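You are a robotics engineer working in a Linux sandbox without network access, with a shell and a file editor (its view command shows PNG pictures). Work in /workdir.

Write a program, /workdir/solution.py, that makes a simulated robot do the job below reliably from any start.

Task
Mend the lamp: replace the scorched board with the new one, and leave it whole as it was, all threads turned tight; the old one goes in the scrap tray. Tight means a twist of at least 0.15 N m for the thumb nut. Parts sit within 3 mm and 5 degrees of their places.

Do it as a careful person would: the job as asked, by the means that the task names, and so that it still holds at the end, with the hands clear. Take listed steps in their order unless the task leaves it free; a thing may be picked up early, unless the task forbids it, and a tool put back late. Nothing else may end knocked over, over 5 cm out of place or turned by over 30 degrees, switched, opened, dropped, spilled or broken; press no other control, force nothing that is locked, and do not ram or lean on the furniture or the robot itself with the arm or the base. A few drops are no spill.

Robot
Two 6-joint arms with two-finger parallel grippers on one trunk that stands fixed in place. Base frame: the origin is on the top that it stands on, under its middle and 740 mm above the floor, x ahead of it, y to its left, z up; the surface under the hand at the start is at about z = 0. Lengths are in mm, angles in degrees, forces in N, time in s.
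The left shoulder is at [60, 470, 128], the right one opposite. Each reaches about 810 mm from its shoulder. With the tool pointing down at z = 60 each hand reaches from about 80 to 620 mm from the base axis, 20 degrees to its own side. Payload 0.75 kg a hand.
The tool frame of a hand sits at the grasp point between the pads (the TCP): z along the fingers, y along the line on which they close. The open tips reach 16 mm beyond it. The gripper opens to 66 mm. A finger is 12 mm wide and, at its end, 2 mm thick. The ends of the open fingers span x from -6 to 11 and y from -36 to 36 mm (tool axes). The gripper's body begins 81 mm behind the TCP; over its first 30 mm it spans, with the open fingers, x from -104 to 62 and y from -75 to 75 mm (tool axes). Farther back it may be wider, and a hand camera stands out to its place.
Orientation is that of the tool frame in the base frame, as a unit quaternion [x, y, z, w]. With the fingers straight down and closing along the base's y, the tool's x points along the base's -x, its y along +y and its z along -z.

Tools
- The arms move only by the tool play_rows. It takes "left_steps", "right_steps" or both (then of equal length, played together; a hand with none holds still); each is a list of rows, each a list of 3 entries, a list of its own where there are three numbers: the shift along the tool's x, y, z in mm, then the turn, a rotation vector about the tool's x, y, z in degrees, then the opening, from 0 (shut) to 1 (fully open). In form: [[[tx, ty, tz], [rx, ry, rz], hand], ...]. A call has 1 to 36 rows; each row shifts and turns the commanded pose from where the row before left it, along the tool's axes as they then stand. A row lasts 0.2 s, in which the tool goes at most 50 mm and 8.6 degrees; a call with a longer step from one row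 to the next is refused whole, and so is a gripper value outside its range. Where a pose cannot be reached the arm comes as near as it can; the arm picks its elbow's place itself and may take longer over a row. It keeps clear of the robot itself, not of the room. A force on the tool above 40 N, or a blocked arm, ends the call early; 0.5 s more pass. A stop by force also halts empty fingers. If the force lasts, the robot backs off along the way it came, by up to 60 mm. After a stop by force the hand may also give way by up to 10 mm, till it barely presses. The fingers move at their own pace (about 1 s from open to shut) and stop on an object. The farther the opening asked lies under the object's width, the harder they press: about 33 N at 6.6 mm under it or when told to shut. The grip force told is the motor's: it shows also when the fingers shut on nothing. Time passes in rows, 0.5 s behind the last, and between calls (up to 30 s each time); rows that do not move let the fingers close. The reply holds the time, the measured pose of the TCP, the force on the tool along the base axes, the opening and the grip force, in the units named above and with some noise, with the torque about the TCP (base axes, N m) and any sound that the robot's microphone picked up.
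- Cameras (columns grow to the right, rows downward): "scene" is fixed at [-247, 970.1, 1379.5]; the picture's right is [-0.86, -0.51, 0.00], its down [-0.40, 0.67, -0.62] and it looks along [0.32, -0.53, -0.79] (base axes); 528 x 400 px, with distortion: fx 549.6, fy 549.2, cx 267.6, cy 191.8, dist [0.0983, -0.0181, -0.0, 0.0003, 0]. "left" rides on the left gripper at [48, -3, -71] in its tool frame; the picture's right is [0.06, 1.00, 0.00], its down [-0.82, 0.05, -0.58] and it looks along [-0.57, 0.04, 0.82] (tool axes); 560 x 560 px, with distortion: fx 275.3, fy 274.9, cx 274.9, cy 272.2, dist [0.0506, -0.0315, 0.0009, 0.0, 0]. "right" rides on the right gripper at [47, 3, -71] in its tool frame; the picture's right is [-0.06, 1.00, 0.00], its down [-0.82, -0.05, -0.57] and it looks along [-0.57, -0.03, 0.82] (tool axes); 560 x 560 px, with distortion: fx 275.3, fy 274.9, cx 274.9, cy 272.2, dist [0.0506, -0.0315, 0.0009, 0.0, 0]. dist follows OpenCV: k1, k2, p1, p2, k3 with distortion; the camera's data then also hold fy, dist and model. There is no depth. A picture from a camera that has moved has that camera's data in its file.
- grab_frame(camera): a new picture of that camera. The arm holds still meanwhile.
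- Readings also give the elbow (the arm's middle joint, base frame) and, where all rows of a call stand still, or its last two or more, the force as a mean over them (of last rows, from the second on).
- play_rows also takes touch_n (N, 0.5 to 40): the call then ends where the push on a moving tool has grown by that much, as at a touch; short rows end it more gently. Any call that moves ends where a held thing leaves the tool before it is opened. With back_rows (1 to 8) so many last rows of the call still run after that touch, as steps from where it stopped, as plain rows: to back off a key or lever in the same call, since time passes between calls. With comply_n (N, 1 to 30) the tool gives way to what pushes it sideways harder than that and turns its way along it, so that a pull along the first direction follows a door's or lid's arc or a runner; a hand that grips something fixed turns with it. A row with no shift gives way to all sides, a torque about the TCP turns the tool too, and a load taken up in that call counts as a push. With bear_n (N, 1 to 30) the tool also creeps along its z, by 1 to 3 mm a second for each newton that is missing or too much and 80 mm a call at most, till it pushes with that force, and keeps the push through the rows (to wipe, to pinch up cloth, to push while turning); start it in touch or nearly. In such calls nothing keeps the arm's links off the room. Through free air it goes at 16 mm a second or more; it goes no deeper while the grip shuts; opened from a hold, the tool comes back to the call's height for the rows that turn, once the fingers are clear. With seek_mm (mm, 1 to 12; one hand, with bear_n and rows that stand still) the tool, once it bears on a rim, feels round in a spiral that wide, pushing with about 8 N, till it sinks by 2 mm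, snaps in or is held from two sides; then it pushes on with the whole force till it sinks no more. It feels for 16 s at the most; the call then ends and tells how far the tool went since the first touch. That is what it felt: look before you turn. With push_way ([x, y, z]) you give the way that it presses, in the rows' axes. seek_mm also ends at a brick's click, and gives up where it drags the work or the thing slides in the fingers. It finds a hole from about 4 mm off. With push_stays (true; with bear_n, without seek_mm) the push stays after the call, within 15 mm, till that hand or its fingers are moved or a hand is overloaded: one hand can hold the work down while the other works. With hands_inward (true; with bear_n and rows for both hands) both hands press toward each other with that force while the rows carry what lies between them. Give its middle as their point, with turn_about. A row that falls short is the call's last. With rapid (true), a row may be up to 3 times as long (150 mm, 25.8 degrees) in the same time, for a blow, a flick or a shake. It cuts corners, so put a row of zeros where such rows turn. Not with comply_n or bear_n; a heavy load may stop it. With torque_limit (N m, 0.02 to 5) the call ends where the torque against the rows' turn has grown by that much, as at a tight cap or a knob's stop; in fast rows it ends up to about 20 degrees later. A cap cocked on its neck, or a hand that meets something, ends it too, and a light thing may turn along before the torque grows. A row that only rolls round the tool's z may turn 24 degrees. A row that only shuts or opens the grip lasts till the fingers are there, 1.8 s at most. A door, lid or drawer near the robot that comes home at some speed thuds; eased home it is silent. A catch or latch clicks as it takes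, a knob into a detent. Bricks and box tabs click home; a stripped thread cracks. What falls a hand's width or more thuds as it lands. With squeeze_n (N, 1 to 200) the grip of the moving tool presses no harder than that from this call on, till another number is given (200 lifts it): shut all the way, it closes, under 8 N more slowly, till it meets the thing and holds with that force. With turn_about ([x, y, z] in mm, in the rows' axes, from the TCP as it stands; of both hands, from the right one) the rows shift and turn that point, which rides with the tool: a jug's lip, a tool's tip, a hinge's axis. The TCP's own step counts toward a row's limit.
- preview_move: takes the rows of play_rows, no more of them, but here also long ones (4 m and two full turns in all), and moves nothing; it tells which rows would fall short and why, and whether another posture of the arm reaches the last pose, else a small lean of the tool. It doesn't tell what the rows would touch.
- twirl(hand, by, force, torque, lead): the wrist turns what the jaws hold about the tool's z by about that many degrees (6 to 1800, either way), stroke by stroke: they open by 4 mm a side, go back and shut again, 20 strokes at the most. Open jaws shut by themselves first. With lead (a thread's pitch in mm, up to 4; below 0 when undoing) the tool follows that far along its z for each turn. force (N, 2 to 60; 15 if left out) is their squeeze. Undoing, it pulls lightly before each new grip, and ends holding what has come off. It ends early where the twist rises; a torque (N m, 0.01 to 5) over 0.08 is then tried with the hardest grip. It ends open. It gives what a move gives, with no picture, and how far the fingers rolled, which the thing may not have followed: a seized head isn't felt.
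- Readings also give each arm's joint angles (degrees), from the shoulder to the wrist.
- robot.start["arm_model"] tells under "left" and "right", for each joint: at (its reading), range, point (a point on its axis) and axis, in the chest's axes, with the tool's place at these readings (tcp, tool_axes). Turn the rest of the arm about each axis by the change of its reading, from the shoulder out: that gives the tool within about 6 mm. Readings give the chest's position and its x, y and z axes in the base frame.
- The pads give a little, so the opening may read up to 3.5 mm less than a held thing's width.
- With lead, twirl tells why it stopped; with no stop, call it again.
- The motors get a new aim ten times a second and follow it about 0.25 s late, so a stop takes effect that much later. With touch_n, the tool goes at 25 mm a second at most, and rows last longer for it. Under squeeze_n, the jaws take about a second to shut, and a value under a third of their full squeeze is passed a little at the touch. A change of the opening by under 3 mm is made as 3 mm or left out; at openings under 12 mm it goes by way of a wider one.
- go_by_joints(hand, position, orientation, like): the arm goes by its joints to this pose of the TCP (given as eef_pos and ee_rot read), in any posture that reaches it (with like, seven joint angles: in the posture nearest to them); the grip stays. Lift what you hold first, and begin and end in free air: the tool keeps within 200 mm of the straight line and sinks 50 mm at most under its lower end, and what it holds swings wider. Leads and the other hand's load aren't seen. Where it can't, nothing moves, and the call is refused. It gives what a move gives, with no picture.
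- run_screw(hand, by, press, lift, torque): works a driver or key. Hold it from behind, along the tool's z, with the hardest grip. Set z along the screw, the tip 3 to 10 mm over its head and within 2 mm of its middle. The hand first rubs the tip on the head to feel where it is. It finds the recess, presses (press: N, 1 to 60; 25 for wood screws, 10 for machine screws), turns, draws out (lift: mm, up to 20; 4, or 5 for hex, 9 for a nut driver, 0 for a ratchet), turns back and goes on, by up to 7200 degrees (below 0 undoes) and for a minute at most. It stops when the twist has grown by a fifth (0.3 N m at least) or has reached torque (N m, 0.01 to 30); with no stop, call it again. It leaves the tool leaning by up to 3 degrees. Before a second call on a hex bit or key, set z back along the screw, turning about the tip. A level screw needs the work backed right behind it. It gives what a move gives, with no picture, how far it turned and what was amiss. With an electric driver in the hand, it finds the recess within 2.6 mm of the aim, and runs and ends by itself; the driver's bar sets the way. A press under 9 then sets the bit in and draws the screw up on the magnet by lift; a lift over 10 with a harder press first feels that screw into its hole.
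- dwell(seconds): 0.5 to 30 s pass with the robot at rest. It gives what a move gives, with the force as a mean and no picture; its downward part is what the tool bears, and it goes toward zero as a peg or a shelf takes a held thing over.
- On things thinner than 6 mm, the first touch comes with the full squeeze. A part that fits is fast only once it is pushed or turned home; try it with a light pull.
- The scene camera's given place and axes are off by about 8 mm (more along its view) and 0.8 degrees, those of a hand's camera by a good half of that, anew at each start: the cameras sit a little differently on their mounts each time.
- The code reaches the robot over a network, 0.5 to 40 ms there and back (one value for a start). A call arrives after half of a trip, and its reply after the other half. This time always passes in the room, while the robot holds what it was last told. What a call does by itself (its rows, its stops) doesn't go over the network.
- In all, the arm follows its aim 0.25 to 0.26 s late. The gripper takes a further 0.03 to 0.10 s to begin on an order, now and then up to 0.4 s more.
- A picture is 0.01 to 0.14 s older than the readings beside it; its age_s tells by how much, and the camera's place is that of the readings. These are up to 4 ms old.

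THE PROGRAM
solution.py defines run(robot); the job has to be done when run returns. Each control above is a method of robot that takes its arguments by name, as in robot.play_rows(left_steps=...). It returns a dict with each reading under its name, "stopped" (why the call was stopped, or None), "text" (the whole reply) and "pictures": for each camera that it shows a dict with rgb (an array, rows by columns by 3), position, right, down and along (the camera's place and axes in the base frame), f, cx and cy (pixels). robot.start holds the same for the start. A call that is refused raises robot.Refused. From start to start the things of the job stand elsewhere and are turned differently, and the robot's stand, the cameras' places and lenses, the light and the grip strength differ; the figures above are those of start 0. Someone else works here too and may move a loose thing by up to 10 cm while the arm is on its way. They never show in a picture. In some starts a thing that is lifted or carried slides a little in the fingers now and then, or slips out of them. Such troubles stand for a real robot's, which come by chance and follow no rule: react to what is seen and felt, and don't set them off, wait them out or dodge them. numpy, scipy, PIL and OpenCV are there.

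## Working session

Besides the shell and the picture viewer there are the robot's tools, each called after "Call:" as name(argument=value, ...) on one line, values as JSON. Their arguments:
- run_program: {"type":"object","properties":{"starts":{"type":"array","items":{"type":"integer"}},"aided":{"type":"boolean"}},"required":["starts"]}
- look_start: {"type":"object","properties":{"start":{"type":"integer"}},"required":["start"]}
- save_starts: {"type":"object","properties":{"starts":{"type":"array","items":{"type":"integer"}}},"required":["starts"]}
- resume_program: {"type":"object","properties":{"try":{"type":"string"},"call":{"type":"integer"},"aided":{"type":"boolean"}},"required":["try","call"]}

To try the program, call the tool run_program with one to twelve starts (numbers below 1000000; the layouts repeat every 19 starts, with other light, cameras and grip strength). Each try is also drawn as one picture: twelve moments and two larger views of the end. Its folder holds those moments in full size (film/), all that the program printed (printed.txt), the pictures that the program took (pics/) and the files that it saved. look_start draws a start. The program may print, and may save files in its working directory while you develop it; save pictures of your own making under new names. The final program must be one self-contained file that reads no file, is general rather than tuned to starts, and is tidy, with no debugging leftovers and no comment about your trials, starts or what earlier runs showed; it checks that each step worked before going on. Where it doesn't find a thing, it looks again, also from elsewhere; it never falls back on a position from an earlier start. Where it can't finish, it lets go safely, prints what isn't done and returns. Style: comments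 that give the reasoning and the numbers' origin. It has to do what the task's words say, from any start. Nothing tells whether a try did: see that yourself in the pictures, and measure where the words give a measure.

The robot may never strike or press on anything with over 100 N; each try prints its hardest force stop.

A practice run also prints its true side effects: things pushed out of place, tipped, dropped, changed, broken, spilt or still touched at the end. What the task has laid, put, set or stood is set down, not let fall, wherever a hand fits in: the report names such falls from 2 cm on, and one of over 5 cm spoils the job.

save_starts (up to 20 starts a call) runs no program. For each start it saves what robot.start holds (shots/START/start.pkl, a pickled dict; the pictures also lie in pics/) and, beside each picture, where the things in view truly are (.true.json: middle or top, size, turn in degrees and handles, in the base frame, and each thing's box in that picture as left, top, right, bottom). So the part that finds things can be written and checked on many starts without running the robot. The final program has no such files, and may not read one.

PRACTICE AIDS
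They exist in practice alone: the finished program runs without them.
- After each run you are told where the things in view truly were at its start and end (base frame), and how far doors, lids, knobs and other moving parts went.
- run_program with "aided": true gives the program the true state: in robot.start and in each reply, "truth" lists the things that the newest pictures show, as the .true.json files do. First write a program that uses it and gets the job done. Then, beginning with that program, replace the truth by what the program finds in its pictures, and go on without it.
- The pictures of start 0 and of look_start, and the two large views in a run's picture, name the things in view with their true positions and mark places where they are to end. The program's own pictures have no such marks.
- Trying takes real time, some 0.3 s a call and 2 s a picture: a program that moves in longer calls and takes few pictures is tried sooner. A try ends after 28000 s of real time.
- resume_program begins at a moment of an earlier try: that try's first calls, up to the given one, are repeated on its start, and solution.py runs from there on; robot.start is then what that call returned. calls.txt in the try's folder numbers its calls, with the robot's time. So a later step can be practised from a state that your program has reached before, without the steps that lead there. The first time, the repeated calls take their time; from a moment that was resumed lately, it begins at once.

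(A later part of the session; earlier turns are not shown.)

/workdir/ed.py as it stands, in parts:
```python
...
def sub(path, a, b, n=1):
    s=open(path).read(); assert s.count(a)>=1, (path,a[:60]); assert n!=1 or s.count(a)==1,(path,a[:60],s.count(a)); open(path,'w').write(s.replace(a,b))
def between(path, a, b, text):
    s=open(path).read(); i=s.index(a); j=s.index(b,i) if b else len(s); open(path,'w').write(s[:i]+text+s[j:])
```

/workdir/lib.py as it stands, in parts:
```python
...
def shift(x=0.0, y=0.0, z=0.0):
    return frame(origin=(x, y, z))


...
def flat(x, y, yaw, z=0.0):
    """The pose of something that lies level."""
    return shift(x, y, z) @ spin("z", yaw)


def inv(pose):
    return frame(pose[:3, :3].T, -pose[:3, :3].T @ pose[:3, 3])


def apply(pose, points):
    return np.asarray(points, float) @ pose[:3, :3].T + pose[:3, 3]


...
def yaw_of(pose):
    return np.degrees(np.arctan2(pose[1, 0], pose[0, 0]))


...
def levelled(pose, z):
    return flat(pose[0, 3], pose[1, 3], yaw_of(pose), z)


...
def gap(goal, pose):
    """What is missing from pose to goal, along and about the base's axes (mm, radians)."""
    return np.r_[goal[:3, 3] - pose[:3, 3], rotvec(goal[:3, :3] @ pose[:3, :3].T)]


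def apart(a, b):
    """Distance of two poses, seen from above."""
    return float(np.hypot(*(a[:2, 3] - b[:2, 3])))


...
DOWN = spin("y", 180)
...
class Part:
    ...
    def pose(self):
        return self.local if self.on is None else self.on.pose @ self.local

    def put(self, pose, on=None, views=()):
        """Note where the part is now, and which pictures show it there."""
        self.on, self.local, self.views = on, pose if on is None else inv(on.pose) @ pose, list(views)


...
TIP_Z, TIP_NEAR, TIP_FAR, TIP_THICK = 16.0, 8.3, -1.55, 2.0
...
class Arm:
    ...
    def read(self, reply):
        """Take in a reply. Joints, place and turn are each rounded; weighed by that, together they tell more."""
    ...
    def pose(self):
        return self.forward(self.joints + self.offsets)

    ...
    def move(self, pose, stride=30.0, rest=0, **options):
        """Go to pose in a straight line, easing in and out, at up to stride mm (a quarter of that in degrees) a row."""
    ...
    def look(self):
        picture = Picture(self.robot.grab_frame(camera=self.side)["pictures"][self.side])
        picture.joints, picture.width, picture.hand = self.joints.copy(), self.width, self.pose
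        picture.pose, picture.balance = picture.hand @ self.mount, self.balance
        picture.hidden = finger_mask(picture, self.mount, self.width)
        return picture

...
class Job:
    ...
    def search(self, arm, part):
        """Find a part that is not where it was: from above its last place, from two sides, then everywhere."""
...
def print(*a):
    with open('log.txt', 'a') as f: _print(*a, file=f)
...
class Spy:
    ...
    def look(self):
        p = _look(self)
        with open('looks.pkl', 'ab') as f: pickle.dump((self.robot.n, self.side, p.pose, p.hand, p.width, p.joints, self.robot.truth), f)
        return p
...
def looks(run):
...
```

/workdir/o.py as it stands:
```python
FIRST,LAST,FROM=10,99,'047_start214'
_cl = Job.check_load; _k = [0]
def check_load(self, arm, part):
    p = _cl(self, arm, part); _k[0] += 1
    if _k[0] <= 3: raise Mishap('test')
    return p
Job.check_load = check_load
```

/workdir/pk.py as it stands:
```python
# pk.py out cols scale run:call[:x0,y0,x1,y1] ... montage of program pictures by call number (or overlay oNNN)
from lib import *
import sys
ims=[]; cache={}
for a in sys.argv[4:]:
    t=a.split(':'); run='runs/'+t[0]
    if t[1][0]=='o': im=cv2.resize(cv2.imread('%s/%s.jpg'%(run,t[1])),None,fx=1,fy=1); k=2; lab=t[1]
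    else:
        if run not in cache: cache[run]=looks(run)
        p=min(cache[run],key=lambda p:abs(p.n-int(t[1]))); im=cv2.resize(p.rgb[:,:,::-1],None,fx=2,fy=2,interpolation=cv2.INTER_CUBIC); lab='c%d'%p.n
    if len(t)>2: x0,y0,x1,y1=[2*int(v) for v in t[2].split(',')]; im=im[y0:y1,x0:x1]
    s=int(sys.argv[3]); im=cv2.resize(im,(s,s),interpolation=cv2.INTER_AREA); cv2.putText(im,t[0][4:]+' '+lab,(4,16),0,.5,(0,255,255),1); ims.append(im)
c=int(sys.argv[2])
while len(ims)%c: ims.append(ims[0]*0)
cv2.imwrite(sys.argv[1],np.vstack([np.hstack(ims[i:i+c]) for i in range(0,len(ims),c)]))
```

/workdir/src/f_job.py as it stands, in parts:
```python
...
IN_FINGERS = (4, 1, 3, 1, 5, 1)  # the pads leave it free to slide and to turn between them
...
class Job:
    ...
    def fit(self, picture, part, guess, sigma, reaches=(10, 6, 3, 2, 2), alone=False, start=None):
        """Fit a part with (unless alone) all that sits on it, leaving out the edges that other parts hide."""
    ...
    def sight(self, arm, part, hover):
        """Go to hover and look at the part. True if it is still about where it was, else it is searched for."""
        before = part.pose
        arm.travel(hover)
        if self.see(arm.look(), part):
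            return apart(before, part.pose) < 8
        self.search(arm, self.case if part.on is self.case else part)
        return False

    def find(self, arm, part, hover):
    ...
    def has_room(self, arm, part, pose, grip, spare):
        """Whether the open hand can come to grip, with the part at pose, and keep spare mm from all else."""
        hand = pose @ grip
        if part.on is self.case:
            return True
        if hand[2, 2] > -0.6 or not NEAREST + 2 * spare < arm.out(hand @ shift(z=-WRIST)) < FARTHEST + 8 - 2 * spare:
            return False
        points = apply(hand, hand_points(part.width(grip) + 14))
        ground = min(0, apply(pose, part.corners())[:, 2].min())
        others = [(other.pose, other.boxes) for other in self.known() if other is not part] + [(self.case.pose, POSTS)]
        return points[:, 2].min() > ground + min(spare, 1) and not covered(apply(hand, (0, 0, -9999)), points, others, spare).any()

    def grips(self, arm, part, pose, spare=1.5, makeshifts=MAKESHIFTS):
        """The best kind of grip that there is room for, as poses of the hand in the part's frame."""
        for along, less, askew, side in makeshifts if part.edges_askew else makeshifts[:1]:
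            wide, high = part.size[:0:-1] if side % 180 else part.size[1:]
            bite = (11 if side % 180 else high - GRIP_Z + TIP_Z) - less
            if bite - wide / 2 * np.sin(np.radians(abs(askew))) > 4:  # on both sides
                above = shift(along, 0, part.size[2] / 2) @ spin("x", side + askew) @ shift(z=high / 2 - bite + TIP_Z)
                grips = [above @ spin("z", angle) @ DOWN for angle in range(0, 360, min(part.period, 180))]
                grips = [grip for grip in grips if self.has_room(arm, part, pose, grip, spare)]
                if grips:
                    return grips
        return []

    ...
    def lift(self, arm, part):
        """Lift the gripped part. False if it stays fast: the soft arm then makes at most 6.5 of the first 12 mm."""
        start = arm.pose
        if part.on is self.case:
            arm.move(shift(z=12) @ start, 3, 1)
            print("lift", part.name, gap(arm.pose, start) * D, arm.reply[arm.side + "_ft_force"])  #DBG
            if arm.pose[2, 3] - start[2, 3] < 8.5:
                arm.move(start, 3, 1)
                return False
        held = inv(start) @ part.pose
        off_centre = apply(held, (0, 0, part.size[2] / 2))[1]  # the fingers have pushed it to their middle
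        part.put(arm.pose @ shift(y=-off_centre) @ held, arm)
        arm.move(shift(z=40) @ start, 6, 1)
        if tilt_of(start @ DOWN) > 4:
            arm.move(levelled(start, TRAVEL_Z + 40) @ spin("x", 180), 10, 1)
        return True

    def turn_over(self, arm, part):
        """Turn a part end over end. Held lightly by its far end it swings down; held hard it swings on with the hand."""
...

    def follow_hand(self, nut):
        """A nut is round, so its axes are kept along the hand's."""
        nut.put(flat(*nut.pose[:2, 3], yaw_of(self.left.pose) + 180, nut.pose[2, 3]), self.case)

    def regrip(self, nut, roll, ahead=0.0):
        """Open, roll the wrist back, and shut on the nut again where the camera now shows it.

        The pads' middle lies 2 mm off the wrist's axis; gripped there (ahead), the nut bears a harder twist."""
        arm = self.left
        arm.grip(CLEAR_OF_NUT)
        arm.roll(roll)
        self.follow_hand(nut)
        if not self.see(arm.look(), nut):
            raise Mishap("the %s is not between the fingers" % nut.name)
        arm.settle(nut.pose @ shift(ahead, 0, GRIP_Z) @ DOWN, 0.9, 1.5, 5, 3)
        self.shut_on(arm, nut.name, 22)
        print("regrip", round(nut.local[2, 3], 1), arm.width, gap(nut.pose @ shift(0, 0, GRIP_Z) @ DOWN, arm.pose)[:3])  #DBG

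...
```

View /workdir/v/a.png

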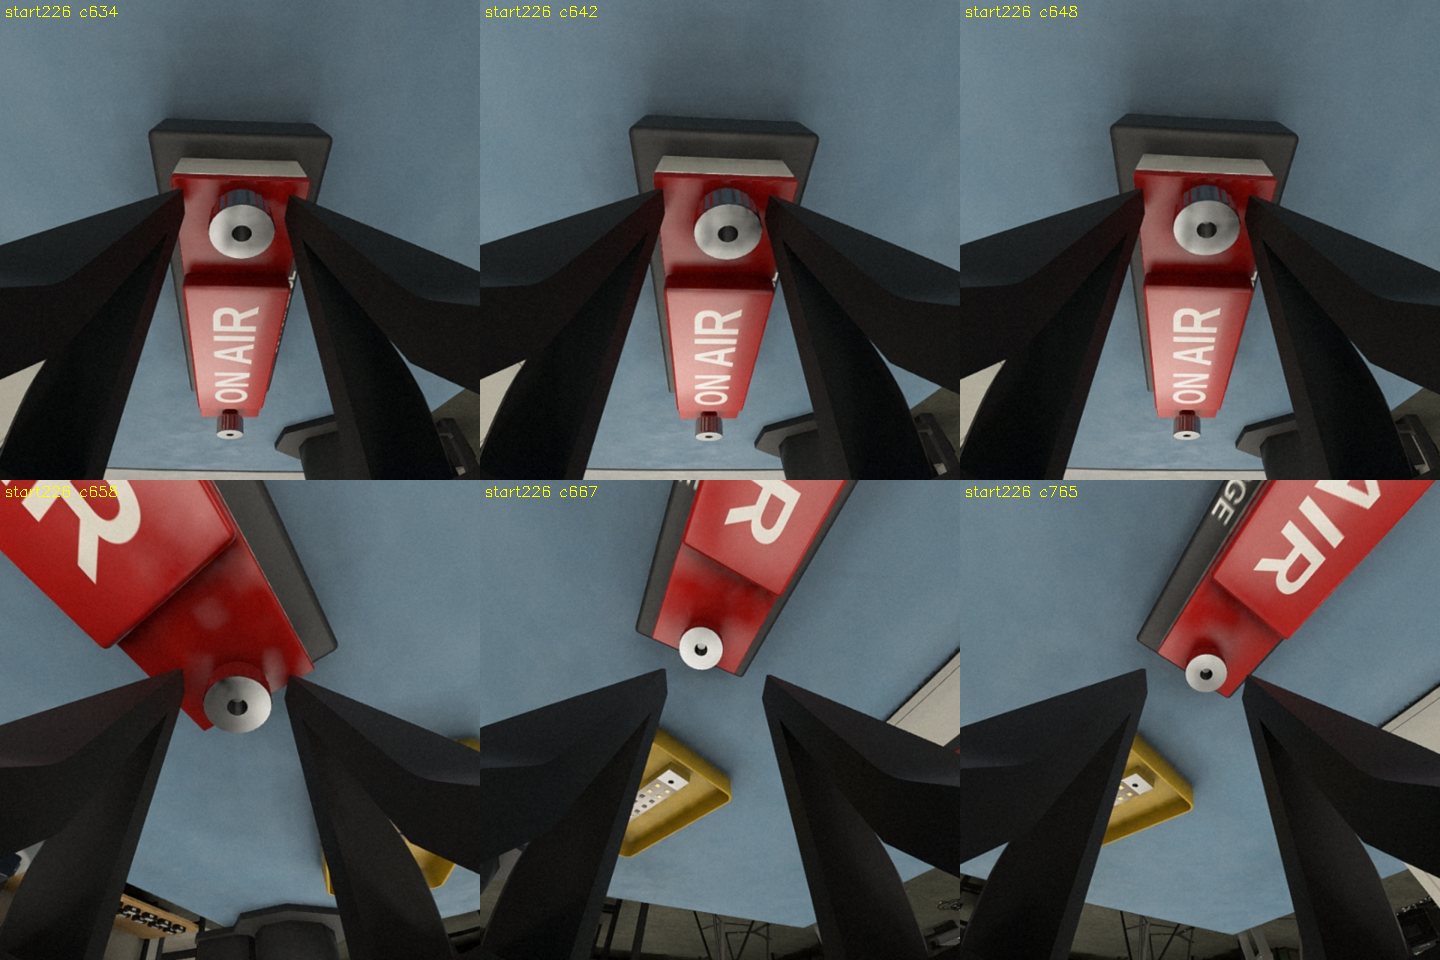

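```bash
cd /workdir; awk '/STEP 6/{f=1} /STEP 7/{f=0} f' runs/049_start233/log.txt | grep -v "spot " | cut -c1-260 | head -50; python3 - <<'E'
import re
L=open('/workdir/runs/049_start233/calls.txt').read().split('\n')
t=open('/workdir/runs/049_start233/log.txt').read()
n=int(re.search(r'STEP 6 .* call (\d+)',t)[1])
print('\n'.join(L[n-3:n+22]))
E
cat src/e_table.py
```

```text
STEP 6 fit the new board call 263 t 369
CHECKPOINT 6 call 263 t 369.2
    fit 244 c269 new board 0.99 211 [-0.52 -0.79 -0.19 -0.    0.    0.03] 0.02s
  [call 274 play_rows t=384] {} stops so far: 1, the hardest at 42 N / stopped in row 3 (left hand): the force on the tool passed its limit at 42 N (the readings are from after the stop); the commanded pose is now the measured one
Could not fit the new board: stopped in row 3 (left hand): the force on the tool passed its limit at 42 N (the readings are from after the stop); the commanded pose is now the measured one.
STEP 6 fit the new board call 279 t 390
    fit 251 c284 new board 0.99 201 [-11.11  -1.16  -0.27  -0.    -0.    -0.14] 0.11s
    fit 252 c289 new board 0.99 214 [-0.11  0.46  0.08 -0.    0.02 -0.05] 0.02s
drawn [-1.6  -0.56 -0.18 -0.1   0.18 -0.38] [1.3, 11.5, 16.8]
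    fit 253 c301 new board 0.99 217 [ 1.22  0.56 -0.22 -0.    0.01 -3.77] 0.02s
    fit 254 c307 new board 0.98 223 [ 0.13 -0.13 -0.15 -0.   -0.03 -0.03] 0.02s
    fit 255 c309 new board 0.98 207 [ 0.1  -0.32 -0.48  0.   -0.04 -0.  ] 0.02s
    fit 256 c313 new board 0.99 201 [-0.01 -0.06  0.4  -0.13 -0.25  0.02] 0.01s
    fit 257 c318 lamp case 0.91 70 [-0.27 -4.01  0.7   0.01 -0.02 -0.19] 0.02s
    fit 258 c318 lamp case alone 0.97 69 [ 0.   -0.02  0.01  0.   -0.01 -0.01] 0.01s
    fit 259 c319 new board 0.99 202 [ 0.05  0.01  0.23  0.   -0.21  0.02] 0.01s
    fit 260 c323 new board 0.99 197 [-0.03 -0.14 -0.15 -0.25  0.17  0.03] 0.01s
    fit 261 c328 new board 0.99 202 [ 0.06  0.17  0.36  0.2  -0.32 -0.07] 0.01s
lower new board 1.5 [1.03 2.31] [ 0.34 -0.38 -0.17 -0.69 -0.23 -0.03]
    fit 262 c330 new board 0.99 202 [ 0.01  0.04  0.01  0.1  -0.02 -0.04] 0.01s
lower new board -1.5 [-0.73 -0.15] [-0.04  0.19  0.44 -0.31 -0.09  0.04]
    fit 263 c333 lamp case 0.98 352 [-0.08  0.23 -0.53  0.    0.01  0.06] 0.03s
    fit 264 c333 lamp case alone 0.88 136 [ 0.05  0.   -0.01  0.01 -0.01 -0.01] 0.01s
    fit 265 c333 new board 0.99 216 [ 0.05 -0.02  0.04 -0.   -0.05  0.04] 0.01s
261 368.2 s play_rows
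262 368.3 s grab_frame
263 369.2 s play_rows
264 370.8 s play_rows
265 372.0 s play_rows
266 374.6 s play_rows
267 375.3 s go_by_joints
268 376.7 s play_rows
269 376.7 s grab_frame
270 378.2 s play_rows
271 380.6 s play_rows
272 381.5 s play_rows
273 383.3 s play_rows
274 384.4 s play_rows
275 385.1 s go_by_joints
276 386.5 s play_rows
277 388.8 s play_rows
278 389.6 s go_by_joints
279 390.5 s play_rows
280 391.7 s play_rows
281 392.9 s play_rows
282 393.6 s go_by_joints
283 395.0 s play_rows
284 395.0 s grab_frame
285 396.2 s play_rows


# ---------------------------------------------------------------- the table

class Table:
    """A map of the table before the left arm: where it is bare, and where something tall may stand."""

    STEP, MIDDLE, HALF = 5.0, shift(350, 200), (450, 650)

    def __init__(self, pictures, parts):
        self.bare = False
        for picture in pictures:
            rgb, known, self.points = from_above(picture, self.MIDDLE, self.HALF, self.STEP)
            sight = self.points - picture.pose[:3, 3]
            steep = np.linalg.norm(sight[..., :2], axis=-1) < 1.7 * abs(sight[..., 2])
            self.bare = self.bare | (known & steep & is_table(*np.moveaxis(rgb, -1, 0)))
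        # Table lies under the parts too, and in the strips that they hide.
        for part in parts:
            self.bare |= self.under(part.pose, part.size, 30)
        # What is not bare and wider than the tray with its shadow (or has not been seen) counts as tall.
        # So do the robot's trunk and the feet of its arms.
        tall = cv2.morphologyEx((~self.bare).astype(np.uint8), cv2.MORPH_OPEN, np.ones((35, 35), np.uint8)) > 0
        for y, radius in ((0, 70), (470, 80), (-470, 80)):
            tall |= np.linalg.norm(self.points[..., :2] - (60 * (y != 0), y), axis=-1) < radius
        self.bare &= ~tall
        self.headroom = self.distance(~tall)

    def under(self, pose, size, margin=0.0):
        return (abs(apply(inv(pose), self.points)[..., :2]) < np.array(size[:2]) / 2 + margin).all(-1)

    def distance(self, free):
        return cv2.distanceTransform(np.pad(free, 1).astype(np.uint8), cv2.DIST_L2, 5)[1:-1, 1:-1] * self.STEP

    def room(self, parts):
        """How far each point lies from anything but bare table, with these parts on it; below 0, how far within."""
        free = self.bare.copy()
        for part in parts:
            free &= ~self.under(part.pose, part.size, 2)
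        return self.distance(free) - self.distance(~free)

    def at(self, field, points):
        cell = np.round((points[..., :2] - self.points[0, 0, :2]) / self.STEP).astype(int)
        return field[np.clip(cell[..., 1], 0, field.shape[0] - 1), np.clip(cell[..., 0], 0, field.shape[1] - 1)]

    def place_for(self, part, others, arms, near, reach=FAR - 40):
        """A bare place for the part that these arms reach: roomy, close to near, and little turned."""
        room, points = self.room(others), self.points[::2, ::2].reshape(-1, 3)
        for arm in arms:
            out = np.linalg.norm(points[:, :2] - arm.shoulder[:2], axis=1)
            points = points[(out > NEAR + 30) & (out < reach)]
        # The hand is 130 mm in radius, but only from 100 mm up, and a stand-up card leans away from its foot.
        way = part.pose[:3, 3] + np.linspace(0, 1, 20)[:, None, None] * (points - part.pose[:3, 3])
        headroom = self.at(self.headroom, way)
        points = points[(headroom[-1] > 85) & (headroom.min(0) > np.minimum(100, headroom[[0, -1]].min(0) - 10))]
        best = (-np.inf, None)
        for angle in range(-90, 90, 15) if len(points) else ():
            turned = flat(0, 0, yaw_of(part.pose) + angle)
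            spine = np.outer(np.linspace(-0.5, 0.5, 13) * (part.size[0] - part.size[1] / 2), turned[:3, 0])
            margin = self.at(room, points[:, None] + spine).min(1) - part.size[1] / 2
            merit = np.minimum(margin, 42) - 0.08 * np.linalg.norm(points[:, :2] - near[:2, 3], axis=1) - 0.05 * abs(angle)
            merit[margin < 24] = -np.inf  # the open fingers stand 20 mm out at the height of the lamp
            if merit.max() > best[0]:
                best = (merit.max(), shift(*points[np.argmax(merit)]) @ turned)
        if best[1] is None:
            raise Mishap("no bare place for the " + part.name)
        return best[1]

    def slides(self, part, others, suits, angles):
        """Places that suit, nearest first, to which the part can slide: 10 mm clear of everything, or as clear as it is."""
        start, room = part.pose, self.room(others)
        rim = oblong(*part.size[:2] / 2, 0, ANY, 15.0)[:, :3]
        least = np.minimum(10, self.at(room, apply(start, rim)).min() - 4)
        moves = itertools.product(range(-200, 201, 10), range(-200, 201, 10), angles)
        for x, y, angle in sorted(moves, key=lambda move: np.hypot(*move[:2]) + 1.5 * abs(move[2])):
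            if suits(shift(x, y) @ start @ spin("z", angle)):
                way = [shift(share * x, share * y) @ start @ spin("z", share * angle) for share in np.linspace(0.1, 1, 10)]
                if all(self.at(room, apply(pose, rim)).min() > least for pose in way):
                    yield way[-1]
```

```bash
cd /workdir; cp -r src old/src_ctx8a
python3 - <<'E'
from ed import *
sub(F,'''        self.search(arm, self.case if part.on is self.case else part)
        return False
''','''        if part.on is self.case:
            for other, seat in self.seats.items():
                if other.on is self.case:  # where it has seemed to leave its seat, the lamp had crept
                    other.local[:2, 3] = seat[:2, 3]
            self.search(arm, self.case)
            if apart(before, part.pose) > 3 or part in self.nuts:
                return False
        self.search(arm, part)
        return False
''')
sub(F,'''        for along, less, askew, side in makeshifts if part.edges_askew else makeshifts[:1]:
''','''        for along, less, askew, side in makeshifts if part.edges_askew else makeshifts[:1]:
            less += part is self.lens and part.on is self.case  # the reflector under it is just as wide
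''')
between(F,'''        """Lift the gripped part. False''','''        arm.move(shift(z=40) @ start, 6, 1)''','''        """Lift the gripped part. False if it stays fast: the soft arm then makes at most 6.5 of the first 12 mm."""
        start = arm.pose
        held = inv(start) @ part.pose
        held = shift(y=-apply(held, (0, 0, part.size[2] / 2))[1]) @ held  # the fingers have pushed it to their middle
        if part.on is self.case:
            arm.move(shift(z=12) @ start, 3, 1)
            print("lift", part.name, gap(arm.pose, start) * D, arm.reply[arm.side + "_ft_force"])  #DBG
            free = arm.pose[2, 3] - start[2, 3] > 8.5
            if free and part is self.lens:  # fingertips that reach its underside take the reflector along
                seen = self.fit(arm.look(), part, arm.pose @ held, IN_FINGERS)
                free = (inv(arm.pose) @ seen.pose)[2, 3] > TIP_Z + 1
                print("depth", (inv(arm.pose) @ seen.pose)[2, 3], seen.share)  #DBG
            if not free:
                arm.move(start, 3, 1)
                return False
        part.put(arm.pose @ held, arm)
''')
sub(F,'''    def follow_hand(self, nut):
        """A nut is round, so its axes are kept along the hand's."""
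        nut.put(flat(*nut.pose[:2, 3], yaw_of(self.left.pose) + 180, nut.pose[2, 3]), self.case)

''','')
sub(F,'''        self.follow_hand(nut)
        if not self.see''','''        nut.put(flat(*nut.pose[:2, 3], yaw_of(arm.pose) + 180, nut.pose[2, 3]), self.case)  # it is round: any axes will do
        if not self.see''')
sub(F,'''        self.follow_hand(nut)
        return done''','''        nut.put(levelled(self.left.pose @ DOWN, nut.pose[2, 3]), self.case)  # the lamp may have crept with the hand
        return done''')
E
sed -n '/def lift/,/def turn_over/p' src/f_job.py; cat ed.py; cat src/b_vision.py
```

```text
    def lift(self, arm, part):
        """Lift the gripped part. False if it stays fast: the soft arm then makes at most 6.5 of the first 12 mm."""
        start = arm.pose
        held = inv(start) @ part.pose
        held = shift(y=-apply(held, (0, 0, part.size[2] / 2))[1]) @ held  # the fingers have pushed it to their middle
        if part.on is self.case:
            arm.move(shift(z=12) @ start, 3, 1)
            print("lift", part.name, gap(arm.pose, start) * D, arm.reply[arm.side + "_ft_force"])  #DBG
            free = arm.pose[2, 3] - start[2, 3] > 8.5
            if free and part is self.lens:  # fingertips that reach its underside take the reflector along
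                seen = self.fit(arm.look(), part, arm.pose @ held, IN_FINGERS)
                free = (inv(arm.pose) @ seen.pose)[2, 3] > TIP_Z + 1
                print("depth", (inv(arm.pose) @ seen.pose)[2, 3], seen.share)  #DBG
            if not free:
                arm.move(start, 3, 1)
                return False
        part.put(arm.pose @ held, arm)
        arm.move(shift(z=40) @ start, 6, 1)
        if tilt_of(start @ DOWN) > 4:
            arm.move(levelled(start, TRAVEL_Z + 40) @ spin("x", 180), 10, 1)
        return True

    def turn_over(self, arm, part):
A,B,C,Dd,E,F=['/workdir/src/'+n for n in ('a_base.py','b_vision.py','c_parts.py','d_arm.py','e_table.py','f_job.py')]
def sub(path, a, b, n=1):
    s=open(path).read(); assert s.count(a)>=1, (path,a[:60]); assert n!=1 or s.count(a)==1,(path,a[:60],s.count(a)); open(path,'w').write(s.replace(a,b))
def between(path, a, b, text):
    s=open(path).read(); i=s.index(a); j=s.index(b,i) if b else len(s); open(path,'w').write(s[:i]+text+s[j:])


# ---------------------------------------------------------------- pictures

class Picture:
    """One camera picture, its lens and (as .pose) where the camera is believed to be."""

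    def __init__(self, data):
        axes = np.array([data["right"], data["down"], data["along"]], float).T
        self.pose = frame(Rotation.from_matrix(axes).as_matrix(), data["position"])
        self.focal = np.array([data["f"], data.get("fy", data["f"])], float)
        self.centre = np.array([data["cx"], data["cy"]], float)
        self.dist = np.array(data.get("dist", np.zeros(5)), float)
        self.rgb = np.asarray(data["rgb"])
        self.smooth = cv2.GaussianBlur(self.rgb.astype(np.float32), (0, 0), 0.7)
        self.size = np.array(self.rgb.shape[1::-1])
        self.hidden = np.zeros(self.rgb.shape[:2], np.uint8)
        self.balance = np.ones(3)

    def pixel(self, points):
        """Project points given in the camera's frame."""
        depth = np.maximum(points[..., 2], 1e-3)
        x, y = points[..., 0] / depth, points[..., 1] / depth
        k1, k2, p1, p2, k3 = self.dist
        r2 = np.minimum(x * x + y * y, 2.2)  # beyond the picture's corner the polynomial folds back
        gain = 1 + r2 * (k1 + r2 * (k2 + r2 * k3))
        bent = [x * gain + 2 * p1 * x * y + p2 * (r2 + 2 * x * x),
                y * gain + p1 * (r2 + 2 * y * y) + 2 * p2 * x * y]
        return np.stack(bent, -1) * self.focal + self.centre

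    def shows(self, points):
        """Pixels of points in the camera's frame, and whether each is in the picture and not behind a finger."""
        pixels = self.pixel(points)
        ok = (points[..., 2] > 15) & (pixels > 3).all(-1) & (pixels < self.size - 4).all(-1)
        whole = np.clip(np.round(pixels), 0, self.size - 1).astype(int)
        return pixels, ok & (self.hidden[whole[..., 1], whole[..., 0]] == 0)

    def sample(self, pixels, image=None):
        pixels = np.clip(pixels, -9, 9999).astype(np.float32)
        return cv2.remap(self.smooth if image is None else image, pixels[..., 0], pixels[..., 1],
                         cv2.INTER_LINEAR, borderMode=cv2.BORDER_REPLICATE)


# An edge is a row of 12 numbers: point, tangent, outward direction, and the way in RGB
# in which the inside differs from the outside (zeros: any way).
RED, YELLOW, PALE = (1, -0.5, -0.5), (0.5, 0.2, -0.7), (-0.3, 0.6, 0.6)
DARK, BRIGHT, ANY = (-0.3, -0.3, -0.5), (0.5, 0.3, 0.2), (0, 0, 0)


def edge_rows(points, tangent, outward, sense):
    return np.hstack([points] + [np.broadcast_to(v, points.shape) for v in (tangent, outward, sense)])


def line(start, end, outward, sense, pitch=3.0):
    start, end = np.array(start, float), np.array(end, float)
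    count = max(2, int(np.linalg.norm(end - start) / pitch))
    points = start + (end - start) * ((np.arange(count) + 0.5) / count)[:, None]
    return edge_rows(points, unit(end - start), outward, sense)


def ring(centre, radius, sense, count=20):
    angle = (np.arange(count) + 0.5) * 2 * np.pi / count
    outward = np.c_[np.cos(angle), np.sin(angle), 0 * angle]
    return edge_rows(np.array(centre) + radius * outward, np.cross([0, 0, 1], outward), outward, sense)


def outline(box, eye, sense, rounding=0.0, pitch=3.0):
    """The silhouette of a box (centre, half sizes) with rounded edges, as seen from eye."""
    centre, core = np.array(box[0], float), np.array(box[1], float) - rounding
    rows = [np.zeros((0, 12))]
    for a in range(3):
        along, b, c = np.eye(3)[a], (a + 1) % 3, (a + 2) % 3
        for side_b, side_c in ((-1, -1), (-1, 1), (1, -1), (1, 1)):
            middle = centre + np.eye(3)[b] * side_b * core[b] + np.eye(3)[c] * side_c * core[c]
            sight = (eye - middle) * (1 - along)
            lean = min(1.0, rounding / np.linalg.norm(sight))
            for hand in (-1, 1):
                outward = hand * np.cross(along, unit(sight)) * np.sqrt(1 - lean ** 2) + unit(sight) * lean
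                if outward[b] * side_b > 0 and outward[c] * side_c > 0:
                    at = middle + rounding * outward
                    rows.append(line(at - along * core[a], at + along * core[a], outward, sense, pitch))
    return np.vstack(rows)


def crosses(eye, points, box, margin=0.0, beyond=False):
    """Whether the sight lines to points meet a box on their way (or, with beyond, anywhere)."""
    sight = points - eye
    sight = np.where(abs(sight) < 1e-9, 1e-9, sight)
    half = np.array(box[1]) + margin
    near, far = (box[0] - half - eye) / sight, (box[0] + half - eye) / sight
    enter, leave = np.minimum(near, far).max(1), np.maximum(near, far).min(1)
    return (enter < leave) & (leave > 0) & (beyond | (enter < 1))


def covered(eye, points, covers, margin, beyond=False):
    """Which points lie behind any of the covers, each a pose and its boxes."""
    hidden = np.zeros(len(points), bool)
    for pose, boxes in covers:
        for box in boxes:
            hidden |= crosses(apply(inv(pose), eye), apply(inv(pose), points), box, margin, beyond)
    return hidden


def measure_edges(picture, pose, edges, reach):
    """Look across each visible model edge, reach pixels to either side, for the colour step that suits it.

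    Returns those edges, the pixels found, the normals in the picture and a weight from 0 to 1."""
    pixels, ok = picture.shows(apply(pose, edges[:, :3]))
    edges, pixels = edges[ok], pixels[ok]
    if len(edges) == 0:
        return edges, pixels, pixels, np.zeros(0)
    tangent = unit(picture.pixel(apply(pose, edges[:, :3] + 0.1 * edges[:, 3:6])) - pixels)
    normal = tangent[:, ::-1] * [1, -1]
    outward = picture.pixel(apply(pose, edges[:, :3] + 0.1 * edges[:, 6:9])) - pixels
    normal *= np.where((outward * normal).sum(1) < 0, -1, 1)[:, None]
    steps = np.arange(-reach - 1, reach + 1.01, 0.5)
    across = pixels[:, None] + steps[None, :, None] * normal[:, None]
    profile = sum(picture.sample(across + k * tangent[:, None]) for k in (-1.2, 0, 1.2)) / 3
    slope, steps = profile[:, :-2] - profile[:, 2:], steps[1:-1]
    sense = edges[:, 9:12]
    score = np.where(sense.any(1)[:, None], np.einsum("nmc,nc->nm", slope, sense),
                     np.linalg.norm(slope, axis=2) / np.sqrt(3))
    peak = np.zeros(score.shape, bool)
    peak[:, 1:-1] = (score[:, 1:-1] >= score[:, :-2]) & (score[:, 1:-1] > score[:, 2:])
    merit = np.sqrt(np.maximum(score, 0)) * np.exp(-0.5 * (steps / (0.8 * reach)) ** 2)
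    best = np.clip(np.argmax(np.where(peak, merit, -1), 1), 1, len(steps) - 2)
    each = np.arange(len(edges))
    left, top, right = score[each, best - 1], score[each, best], score[each, best + 1]
    offset = steps[best] + 0.25 * np.clip((left - right) / np.minimum(left - 2 * top + right, -1e-6), -1, 1)
    # Grain makes steps of about 2 grey levels per pixel; from 12 on an edge counts fully.
    weight = np.where(peak[each, best], np.clip((top - 2) / 10, 0, 1), 0)
    return edges, pixels + offset[:, None] * normal, normal, weight


GOOD, SURE = 0.6, 0.85  # a fit is believed from the first share on; in clear view true ones pass the second


class Fit:
    """A fitted pose, the share of its edges that the pictures bear out, and how firmly they pin it."""

    def __init__(self, pose, share=0.0, count=0, firmness=np.zeros((6, 6))):
        self.pose, self.share, self.count, self.firmness = pose, share, count, firmness

    def __lt__(self, other):
        return self.share * self.count < other.share * other.count


def fit_pose(sights, guess, sigma, reaches=(10, 6, 3, 2, 2), start=None):
    """Lay a body's model edges on those in pictures.

    sights: (picture, the camera's pose, edges as a function of the eye in the body's frame).
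    sigma says how far the body may lie off the guess: mm along and degrees about its own axes."""
    prior = np.diag(1 / (sigma * TO_RADIANS) ** 2)
    pose = guess if start is None else start
    for reach in reaches:
        found = []
        for picture, camera, edges in sights:
            seen = inv(camera) @ pose
            found.append(measure_edges(picture, seen, edges(inv(seen)[:3, 3]), reach))
        weight = np.concatenate([f[3] for f in found])
        if len(weight) < 8:
            return Fit(pose)

        def misses(at):
            return np.concatenate([((pixels - picture.pixel(apply(inv(camera) @ at, rows[:, :3]))) * normal).sum(1)
                                   for (picture, camera, _), (rows, pixels, normal, _) in zip(sights, found)])

        miss = misses(pose)
        slopes = np.stack([(miss - misses(pose @ twist(np.eye(6)[k] * step))) / step
                           for k, step in enumerate([1e-2] * 3 + [1e-4] * 3)], 1)
        for round_ in range(4):
            scale = max(0.5, reach / (2 + round_))
            trust = weight / (1 + (miss / scale) ** 2) ** 2 / (2 * scale) ** 2
            firmness = slopes.T @ (slopes * trust[:, None])
            pull = slopes.T @ (trust * miss) + prior @ untwist(inv(pose) @ guess)
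            pose = pose @ twist(np.linalg.solve(firmness + prior, pull))
            miss = misses(pose)
    # Play between parts and glare on white ones put an edge up to 0.9 mm off: 1 to 2 pixels, by its distance.
    # A long part still matches most of its edges when it is off lengthwise, so x and y are judged apart.
    good = (abs(miss) < np.clip(0.9 * np.linalg.norm(slopes[:, :3], axis=1), 1, 2)) & (weight > 0.25)
    bearing = 1 - np.vstack([f[0] for f in found])[:, 3:5] ** 2
    return Fit(pose, float((good @ bearing / (bearing.sum(0) + 1)).min()), int((good & (abs(miss) < 1)).sum()), firmness)


def from_above(picture, pose, half, step):
    """The picture as it lies on the xy plane of pose: balanced colours, where they are known, and the points."""
    x, y = np.meshgrid(np.arange(-half[0], half[0] + step / 2, step), np.arange(-half[1], half[1] + step / 2, step))
    points = apply(pose, np.stack([x, y, 0 * x], -1))
    pixels, known = picture.shows(apply(inv(picture.pose), points))
    return picture.sample(pixels) * picture.balance, known, points


# Each camera's brightness and cast are balanced so that the blue-grey table top reads as this.
TABLE_RGB = np.array([128.0, 150.0, 160.0])


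def balance_of(picture):
    """The gains for a camera, from what is bluish in its picture: under any cast, only the table is."""
    colours = picture.smooth[:picture.size[1] // 2].reshape(-1, 3)
    table = colours[(colours[:, 2] > 1.1 * colours[:, 0]) & (colours[:, 1] > 60)]
    return TABLE_RGB / np.median(table, 0) if len(table) > 0.05 * len(colours) else np.ones(3)


def is_table(r, g, b):
    return (r < 0.925 * g) & (b > 0.98 * g) & (g > 40)


def is_other(r, g, b):
    return ~is_table(r, g, b)


def is_red(r, g, b):
    return (r - g > 0.16 * r + 6) & (g - b < 0.6 * (r - g))


def is_green(r, g, b):
    return (g - r > 0.1 * g + 3) & (g - b > 0.1 * g + 3)


def is_yellow(r, g, b):
    return (g - b > 0.3 * r + 6) & (r > g)


def is_white(r, g, b):
    return (r > 0.925 * g) & (b > 0.8 * r) & (g > 120)


def find_patch(pictures, colour, boxes, around, span, yaws, covers):
    """Where a level patch of one colour, shaped like the boxes from above, lies within span of the pose around.

    Returns the pose and a score: 1 where all of it is seen in that colour and none of its surroundings."""
    half = np.max([np.abs(centre) + half for centre, half in boxes], 0)[:2]
    step = float(np.clip(half[1] / 5, 2, 4))
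    votes = []
    for picture in pictures:
        rgb, known, points = from_above(picture, around, [span + half[0] + 12] * 2, step)
        known[known] = ~covered(picture.pose[:3, 3], points[known], covers, 2.0, True)
        suits = colour(*np.moveaxis(rgb, -1, 0))
        votes.append([known & suits, known & ~suits])
    coloured, other = np.mean(votes, 0, np.float32)
    radius = int(np.linalg.norm(half + 12) / step)
    x, y = np.meshgrid(*[np.arange(-radius, radius + 1) * step] * 2)
    far = np.linalg.norm(points[..., :2] - around[:2, 3], axis=-1) > span
    best = (around, -1.0)
    for yaw in yaws:
        own = apply(spin("z", -yaw), np.stack([x, y, 0 * x], -1))
        out = np.min([(abs(own - centre) - half)[..., :2].max(-1) for centre, half in boxes], 0)
        inside, rim = (out <= 0).astype(np.float32), ((out > 0) & (out < 12)).astype(np.float32)
        score = (cv2.filter2D(coloured, -1, inside - rim, borderType=cv2.BORDER_CONSTANT)
                 - 0.5 * cv2.filter2D(other, -1, inside, borderType=cv2.BORDER_CONSTANT)) / inside.sum()
        score[far] = -1
        at = np.unravel_index(np.argmax(score), score.shape)
        if score[at] > best[1]:
            best = (frame(around[:3, :3], points[at]) @ spin("z", yaw), float(score[at]))
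    return best
```

```bash
cd /workdir; ls runs/049_start222 | grep -v "^o[0-9]\|ck_"; python3 -c "
from lib import *
import glob
for run in sorted(glob.glob('runs/04[79]_start*')):
    P=looks(run)
    def y(p): return {t['name'][:14]:t['yaw'] for t in p.truth if 'centre' in t and any(k in t['name'] for k in ('refl','board','lens','case','housing'))}
    a={};b={}
    for p in P[::-1]: a.update(y(p))
    for p in P: b.update(y(p))
    print(run[5:], [(k,a[k],b[k]) for k in sorted(a)])
" | cut -c1-260
```

```text
calls.txt
film
film.png
log.txt
looks.pkl
map.png
pics
printed.txt
solution.py
047_start210 [('lamp case', -80.0, -80.0), ('lamp lens', -80.0, -80.0), ('lamp reflector', -80.0, -80.0), ('new board', 179.0, 100.0), ('scorched board', -81.0, -144.0)]
047_start211 [('lamp case', -92.0, -91.0), ('lamp lens', -92.0, -91.0), ('lamp reflector', -92.0, -91.0), ('new board', -128.0, -91.0), ('scorched board', -93.0, -104.0)]
047_start212 [('lamp case', -164.0, -164.0), ('lamp lens', -164.0, -164.0), ('lamp reflector', -164.0, -163.0), ('new board', -42.0, 17.0), ('scorched board', -164.0, -81.0)]
047_start213 [('lamp case', -78.0, -81.0), ('lamp lens', -78.0, -81.0), ('lamp reflector', -78.0, -81.0), ('new board', 75.0, 99.0), ('scorched board', -79.0, -82.0)]
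047_start214 [('lamp case', -97.0, -94.0), ('lamp lens', -97.0, -95.0), ('lamp reflector', -97.0, -95.0), ('new board', -169.0, -94.0), ('scorched board', -95.0, -82.0)]
047_start215 [('lamp case', -95.0, -95.0), ('lamp lens', -95.0, -95.0), ('lamp reflector', -95.0, -94.0), ('new board', 160.0, 85.0), ('scorched board', -96.0, -117.0)]
047_start216 [('lamp case', -125.0, -127.0), ('lamp lens', -125.0, -127.0), ('lamp reflector', -125.0, -127.0), ('new board', 103.0, 53.0), ('scorched board', -143.0, 121.0)]
047_start217 [('lamp case', -110.0, -112.0), ('lamp lens', -110.0, -112.0), ('lamp reflector', -110.0, -112.0), ('new board', -27.0, -112.0), ('scorched board', -110.0, -59.0)]
047_start218 [('lamp case', -156.0, -154.0), ('lamp lens', -156.0, -154.0), ('lamp reflector', -156.0, -154.0), ('new board', -88.0, 26.0), ('scorched board', -154.0, -56.0)]
047_start219 [('lamp case', -107.0, -108.0), ('lamp lens', -107.0, -108.0), ('lamp reflector', -107.0, -108.0), ('new board', -120.0, -108.0), ('scorched board', -107.0, -124.0)]
047_start220 [('lamp case', -77.0, -80.0), ('lamp lens', -77.0, -80.0), ('lamp reflector', -77.0, -80.0), ('new board', 119.0, 100.0), ('scorched board', -78.0, -116.0)]
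047_start221 [('lamp case', -112.0, -113.0), ('lamp lens', -112.0, -113.0), ('lamp reflector', -112.0, -113.0), ('new board', 123.0, 67.0), ('scorched board', -112.0, -82.0)]
049_start222 [('lamp case', -68.0, -69.0), ('lamp lens', -68.0, -69.0), ('lamp reflector', -68.0, -69.0), ('new board', -124.0, 111.0), ('scorched board', -69.0, -128.0)]
049_start223 [('lamp case', -93.0, -94.0), ('lamp lens', -93.0, -94.0), ('lamp reflector', -93.0, -94.0), ('new board', 145.0, 86.0), ('scorched board', -93.0, -70.0)]
049_start224 [('lamp case', -119.0, -121.0), ('lamp lens', -119.0, -121.0), ('lamp reflector', -119.0, -121.0), ('new board', 120.0, 59.0), ('scorched board', -119.0, -110.0)]
049_start225 [('lamp case', -86.0, -88.0), ('lamp lens', -86.0, -88.0), ('lamp reflector', -86.0, -88.0), ('new board', 63.0, 92.0), ('scorched board', -87.0, 152.0)]
049_start226 [('lamp case', -84.0, -85.0), ('lamp lens', -84.0, -85.0), ('lamp reflector', -84.0, -85.0), ('new board', 103.0, 95.0), ('scorched board', -85.0, -112.0)]
049_start227 [('lamp case', -93.0, -94.0), ('lamp lens', -93.0, -94.0), ('lamp reflector', -93.0, -94.0), ('new board', -71.0, -94.0), ('scorched board', -93.0, -108.0)]
049_start228 [('lamp case', -120.0, -122.0), ('lamp lens', -120.0, -122.0), ('lamp reflector', -120.0, -122.0), ('new board', 113.0, -122.0), ('scorched board', -121.0, -109.0)]
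049_start229 [('lamp case', -80.0, -81.0), ('lamp lens', -80.0, -82.0), ('lamp reflector', -80.0, -81.0), ('new board', 179.0, 99.0), ('scorched board', -80.0, -144.0)]
049_start230 [('lamp case', -92.0, -92.0), ('lamp lens', -92.0, -92.0), ('lamp reflector', -92.0, -92.0), ('new board', -128.0, -92.0), ('scorched board', -93.0, -104.0)]
049_start233 [('lamp case', -97.0, -99.0), ('lamp lens', -97.0, -99.0), ('lamp reflector', -97.0, -99.0), ('new board', -169.0, -99.0), ('scorched board', -97.0, -81.0)]
049_start235 [('lamp case', -125.0, -142.0), ('lamp lens', -125.0, 21.0), ('lamp reflector', -125.0, -54.0), ('new board', 103.0, 103.0), ('scorched board', -142.0, -142.0)]
049_start237 [('lamp case', -156.0, -154.0), ('lamp lens', -156.0, -154.0), ('lamp reflector', -156.0, -154.0), ('new board', -88.0, 26.0), ('scorched board', -155.0, 124.0)]
```

```bash
cd /workdir; cat shots/0/pics/000_scene.true.json 2>/dev/null | head -c 3500 || ls shots/0/pics; awk '/STEP 6/{f=1} /STEP 7/{f=0} f' runs/049_start227/log.txt | grep fit | cut -c1-60; awk '/STEP 5/{f=1} /STEP 6/{f=0} f' runs/049_start227/log.txt | grep "fit " | cut -c1-60 | head -4
```

```text
{"time_s": 0.0, "things": [{"name": "lamp case", "centre": [359.0, 108.0, 33.0], "size": [250.0, 80.0, 65.0], "yaw": -120.0, "tilt": 0, "foot_top_z": [0.0, 65.0], "box": [210, 186, 293, 228]}, {"name": "new board", "centre": [205.0, 326.0, 6.0], "size": [140.0, 30.0, 12.0], "yaw": 113.0, "tilt": 0, "foot_top_z": [0.0, 12.0], "box": [247, 268, 261, 301]}, {"name": "lamp reflector", "centre": [359.0, 108.0, 41.0], "size": [230.0, 52.0, 18.0], "yaw": -120.0, "tilt": 0, "foot_top_z": [32.0, 50.0], "box": [214, 186, 289, 218]}, {"name": "lamp lens", "centre": [359.0, 108.0, 57.0], "size": [230.0, 52.0, 15.0], "yaw": -120.0, "tilt":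 0, "foot_top_z": [50.0, 65.0], "box": [214, 174, 289, 214]}, {"name": "thumb nut", "centre": [411.0, 197.0, 63.0], "size": [22.0, 22.0, 16.0], "yaw": -120.0, "tilt": 0, "foot_top_z": [55.0, 71.0], "box": [217, 201, 222, 208]}, {"name": "thumb nut", "centre": [306.0, 19.0, 63.0], "size": [22.0, 22.0, 16.0], "yaw": -120.0, "tilt": 0, "foot_top_z": [55.0, 71.0], "box": [277, 175, 284, 183]}, {"name": "scrap tray", "top": [315.0, -210.0, 4.0], "size": [190.0, 110.0], "yaw": -109.0}, {"name": "scrap tray", "centre": [315.0, -210.0, 14.0], "size": [200.0, 120.0, 28.0], "yaw": -109.0, "tilt": 0, "foot_top_z": [0.0, 28.0], "box": [280, 119, 346, 168]}, {"name": "leaflet", "centre": [613.0, 164.0, 133.0], "size": [420.0, 193.0, 265.0], "yaw": -91.0, "tilt": 0, "foot_top_z": [0.0, 265.0], "box": [96, 76, 238, 243]}]}STEP 6 fit the new board call 314 t 444
    fit 310 c319 new board 0.99 248 [-0.51  1.34  0.03  0.  
    fit 311 c321 new board 0.99 225 [-0.15  0.08  0.29  0.01
    fit 312 c328 new board 0.99 207 [ 0.15 -0.06  0.07 -0.27
    fit 313 c333 lamp case 0.96 83 [-1.34 -4.19  0.24  0.02 
    fit 314 c333 lamp case alone 0.96 80 [-0.01 -0.03  0.   
    fit 315 c334 new board 0.99 205 [-0.05  0.06  0.17  0.05
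    fit 316 c338 new board 0.99 208 [ 0.01 -0.1  -0.05 -0.07
    fit 317 c343 new board 0.99 205 [-0.04  0.09  0.26  0.07
    fit 318 c345 new board 0.99 201 [-0.03  0.01  0.03  0.1 
    fit 319 c348 lamp case 0.98 357 [ 0.05  0.26  0.07 -0.04
    fit 320 c348 lamp case alone 0.88 138 [ 0.13 -0.03  0.  
    fit 321 c348 new board 0.99 229 [-0.16  0.3   0.05  0.  
    fit 251 c235 scorched board 0.98 221 [-1.59 -3.99  0.16 
    fit 252 c237 scorched board 0.99 215 [-0.04  0.07 -0.13 
    fit 253 c242 scorched board 0.99 210 [ 0.2   0.03 -0.26 
    fit 254 c247 scorched board 0.99 209 [-0.05 -0.05  0.16 
```

View /workdir/start0/pics/000_scene.png

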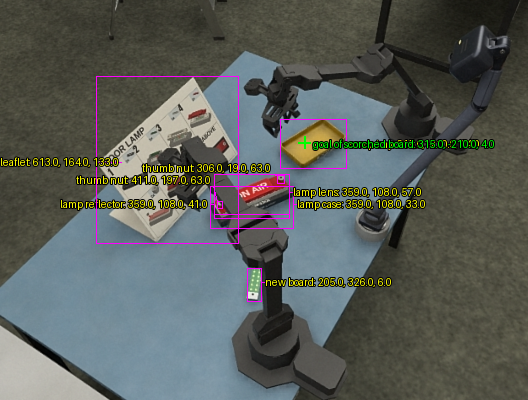

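```bash
cd /workdir; ls v | grep -i leaf; python3 pk.py v/a.png 3 520 049_start227:235 049_start227:319 049_start227:348 049_start227:13 049_start227:15 049_start227:24
```

```text
(no output)
```

View /workdir/v/a.png

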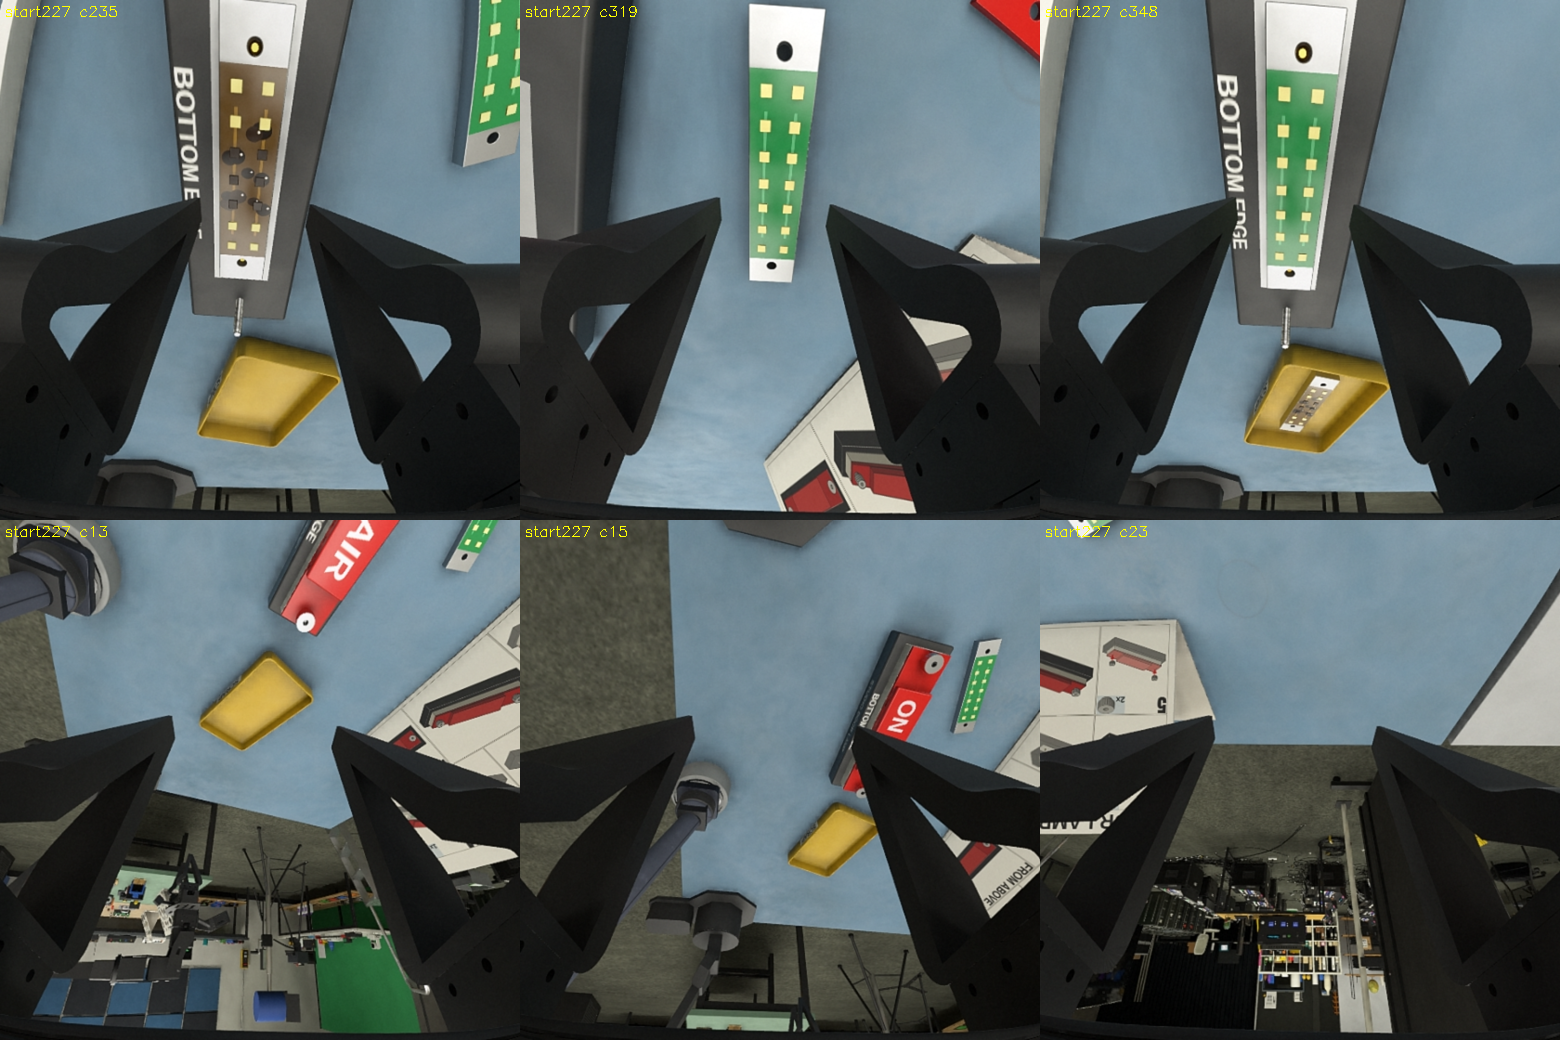

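```bash
cd /workdir; cat build.py rs.sh; ./rs.sh 049_start235 3 5
```

```text
import sys,glob
s=''.join(open(f).read() for f in sorted(glob.glob('/workdir/src/*.py')))
open('/workdir/lib.py','w').write(s+open('/workdir/dev.py').read())
if len(sys.argv)>1: s+=open('/workdir/dev.py').read()+'\n'+''.join(open(a).read() for a in sys.argv[1:])
else: s=''.join(l for l in s.splitlines(True) if '#DBG' not in l)
open('/workdir/solution.py','w').write(s)
compile(s,'solution.py','exec')
#!/bin/bash
# rs.sh try step : build for resuming, print the call number
echo "FIRST,LAST,FROM=$2,${3:-99},'$1'" > o.py; python3 build.py full.py o.py; grep "CHECKPOINT $2 " runs/$1/log.txt
CHECKPOINT 3 call 245 t 372.8
```

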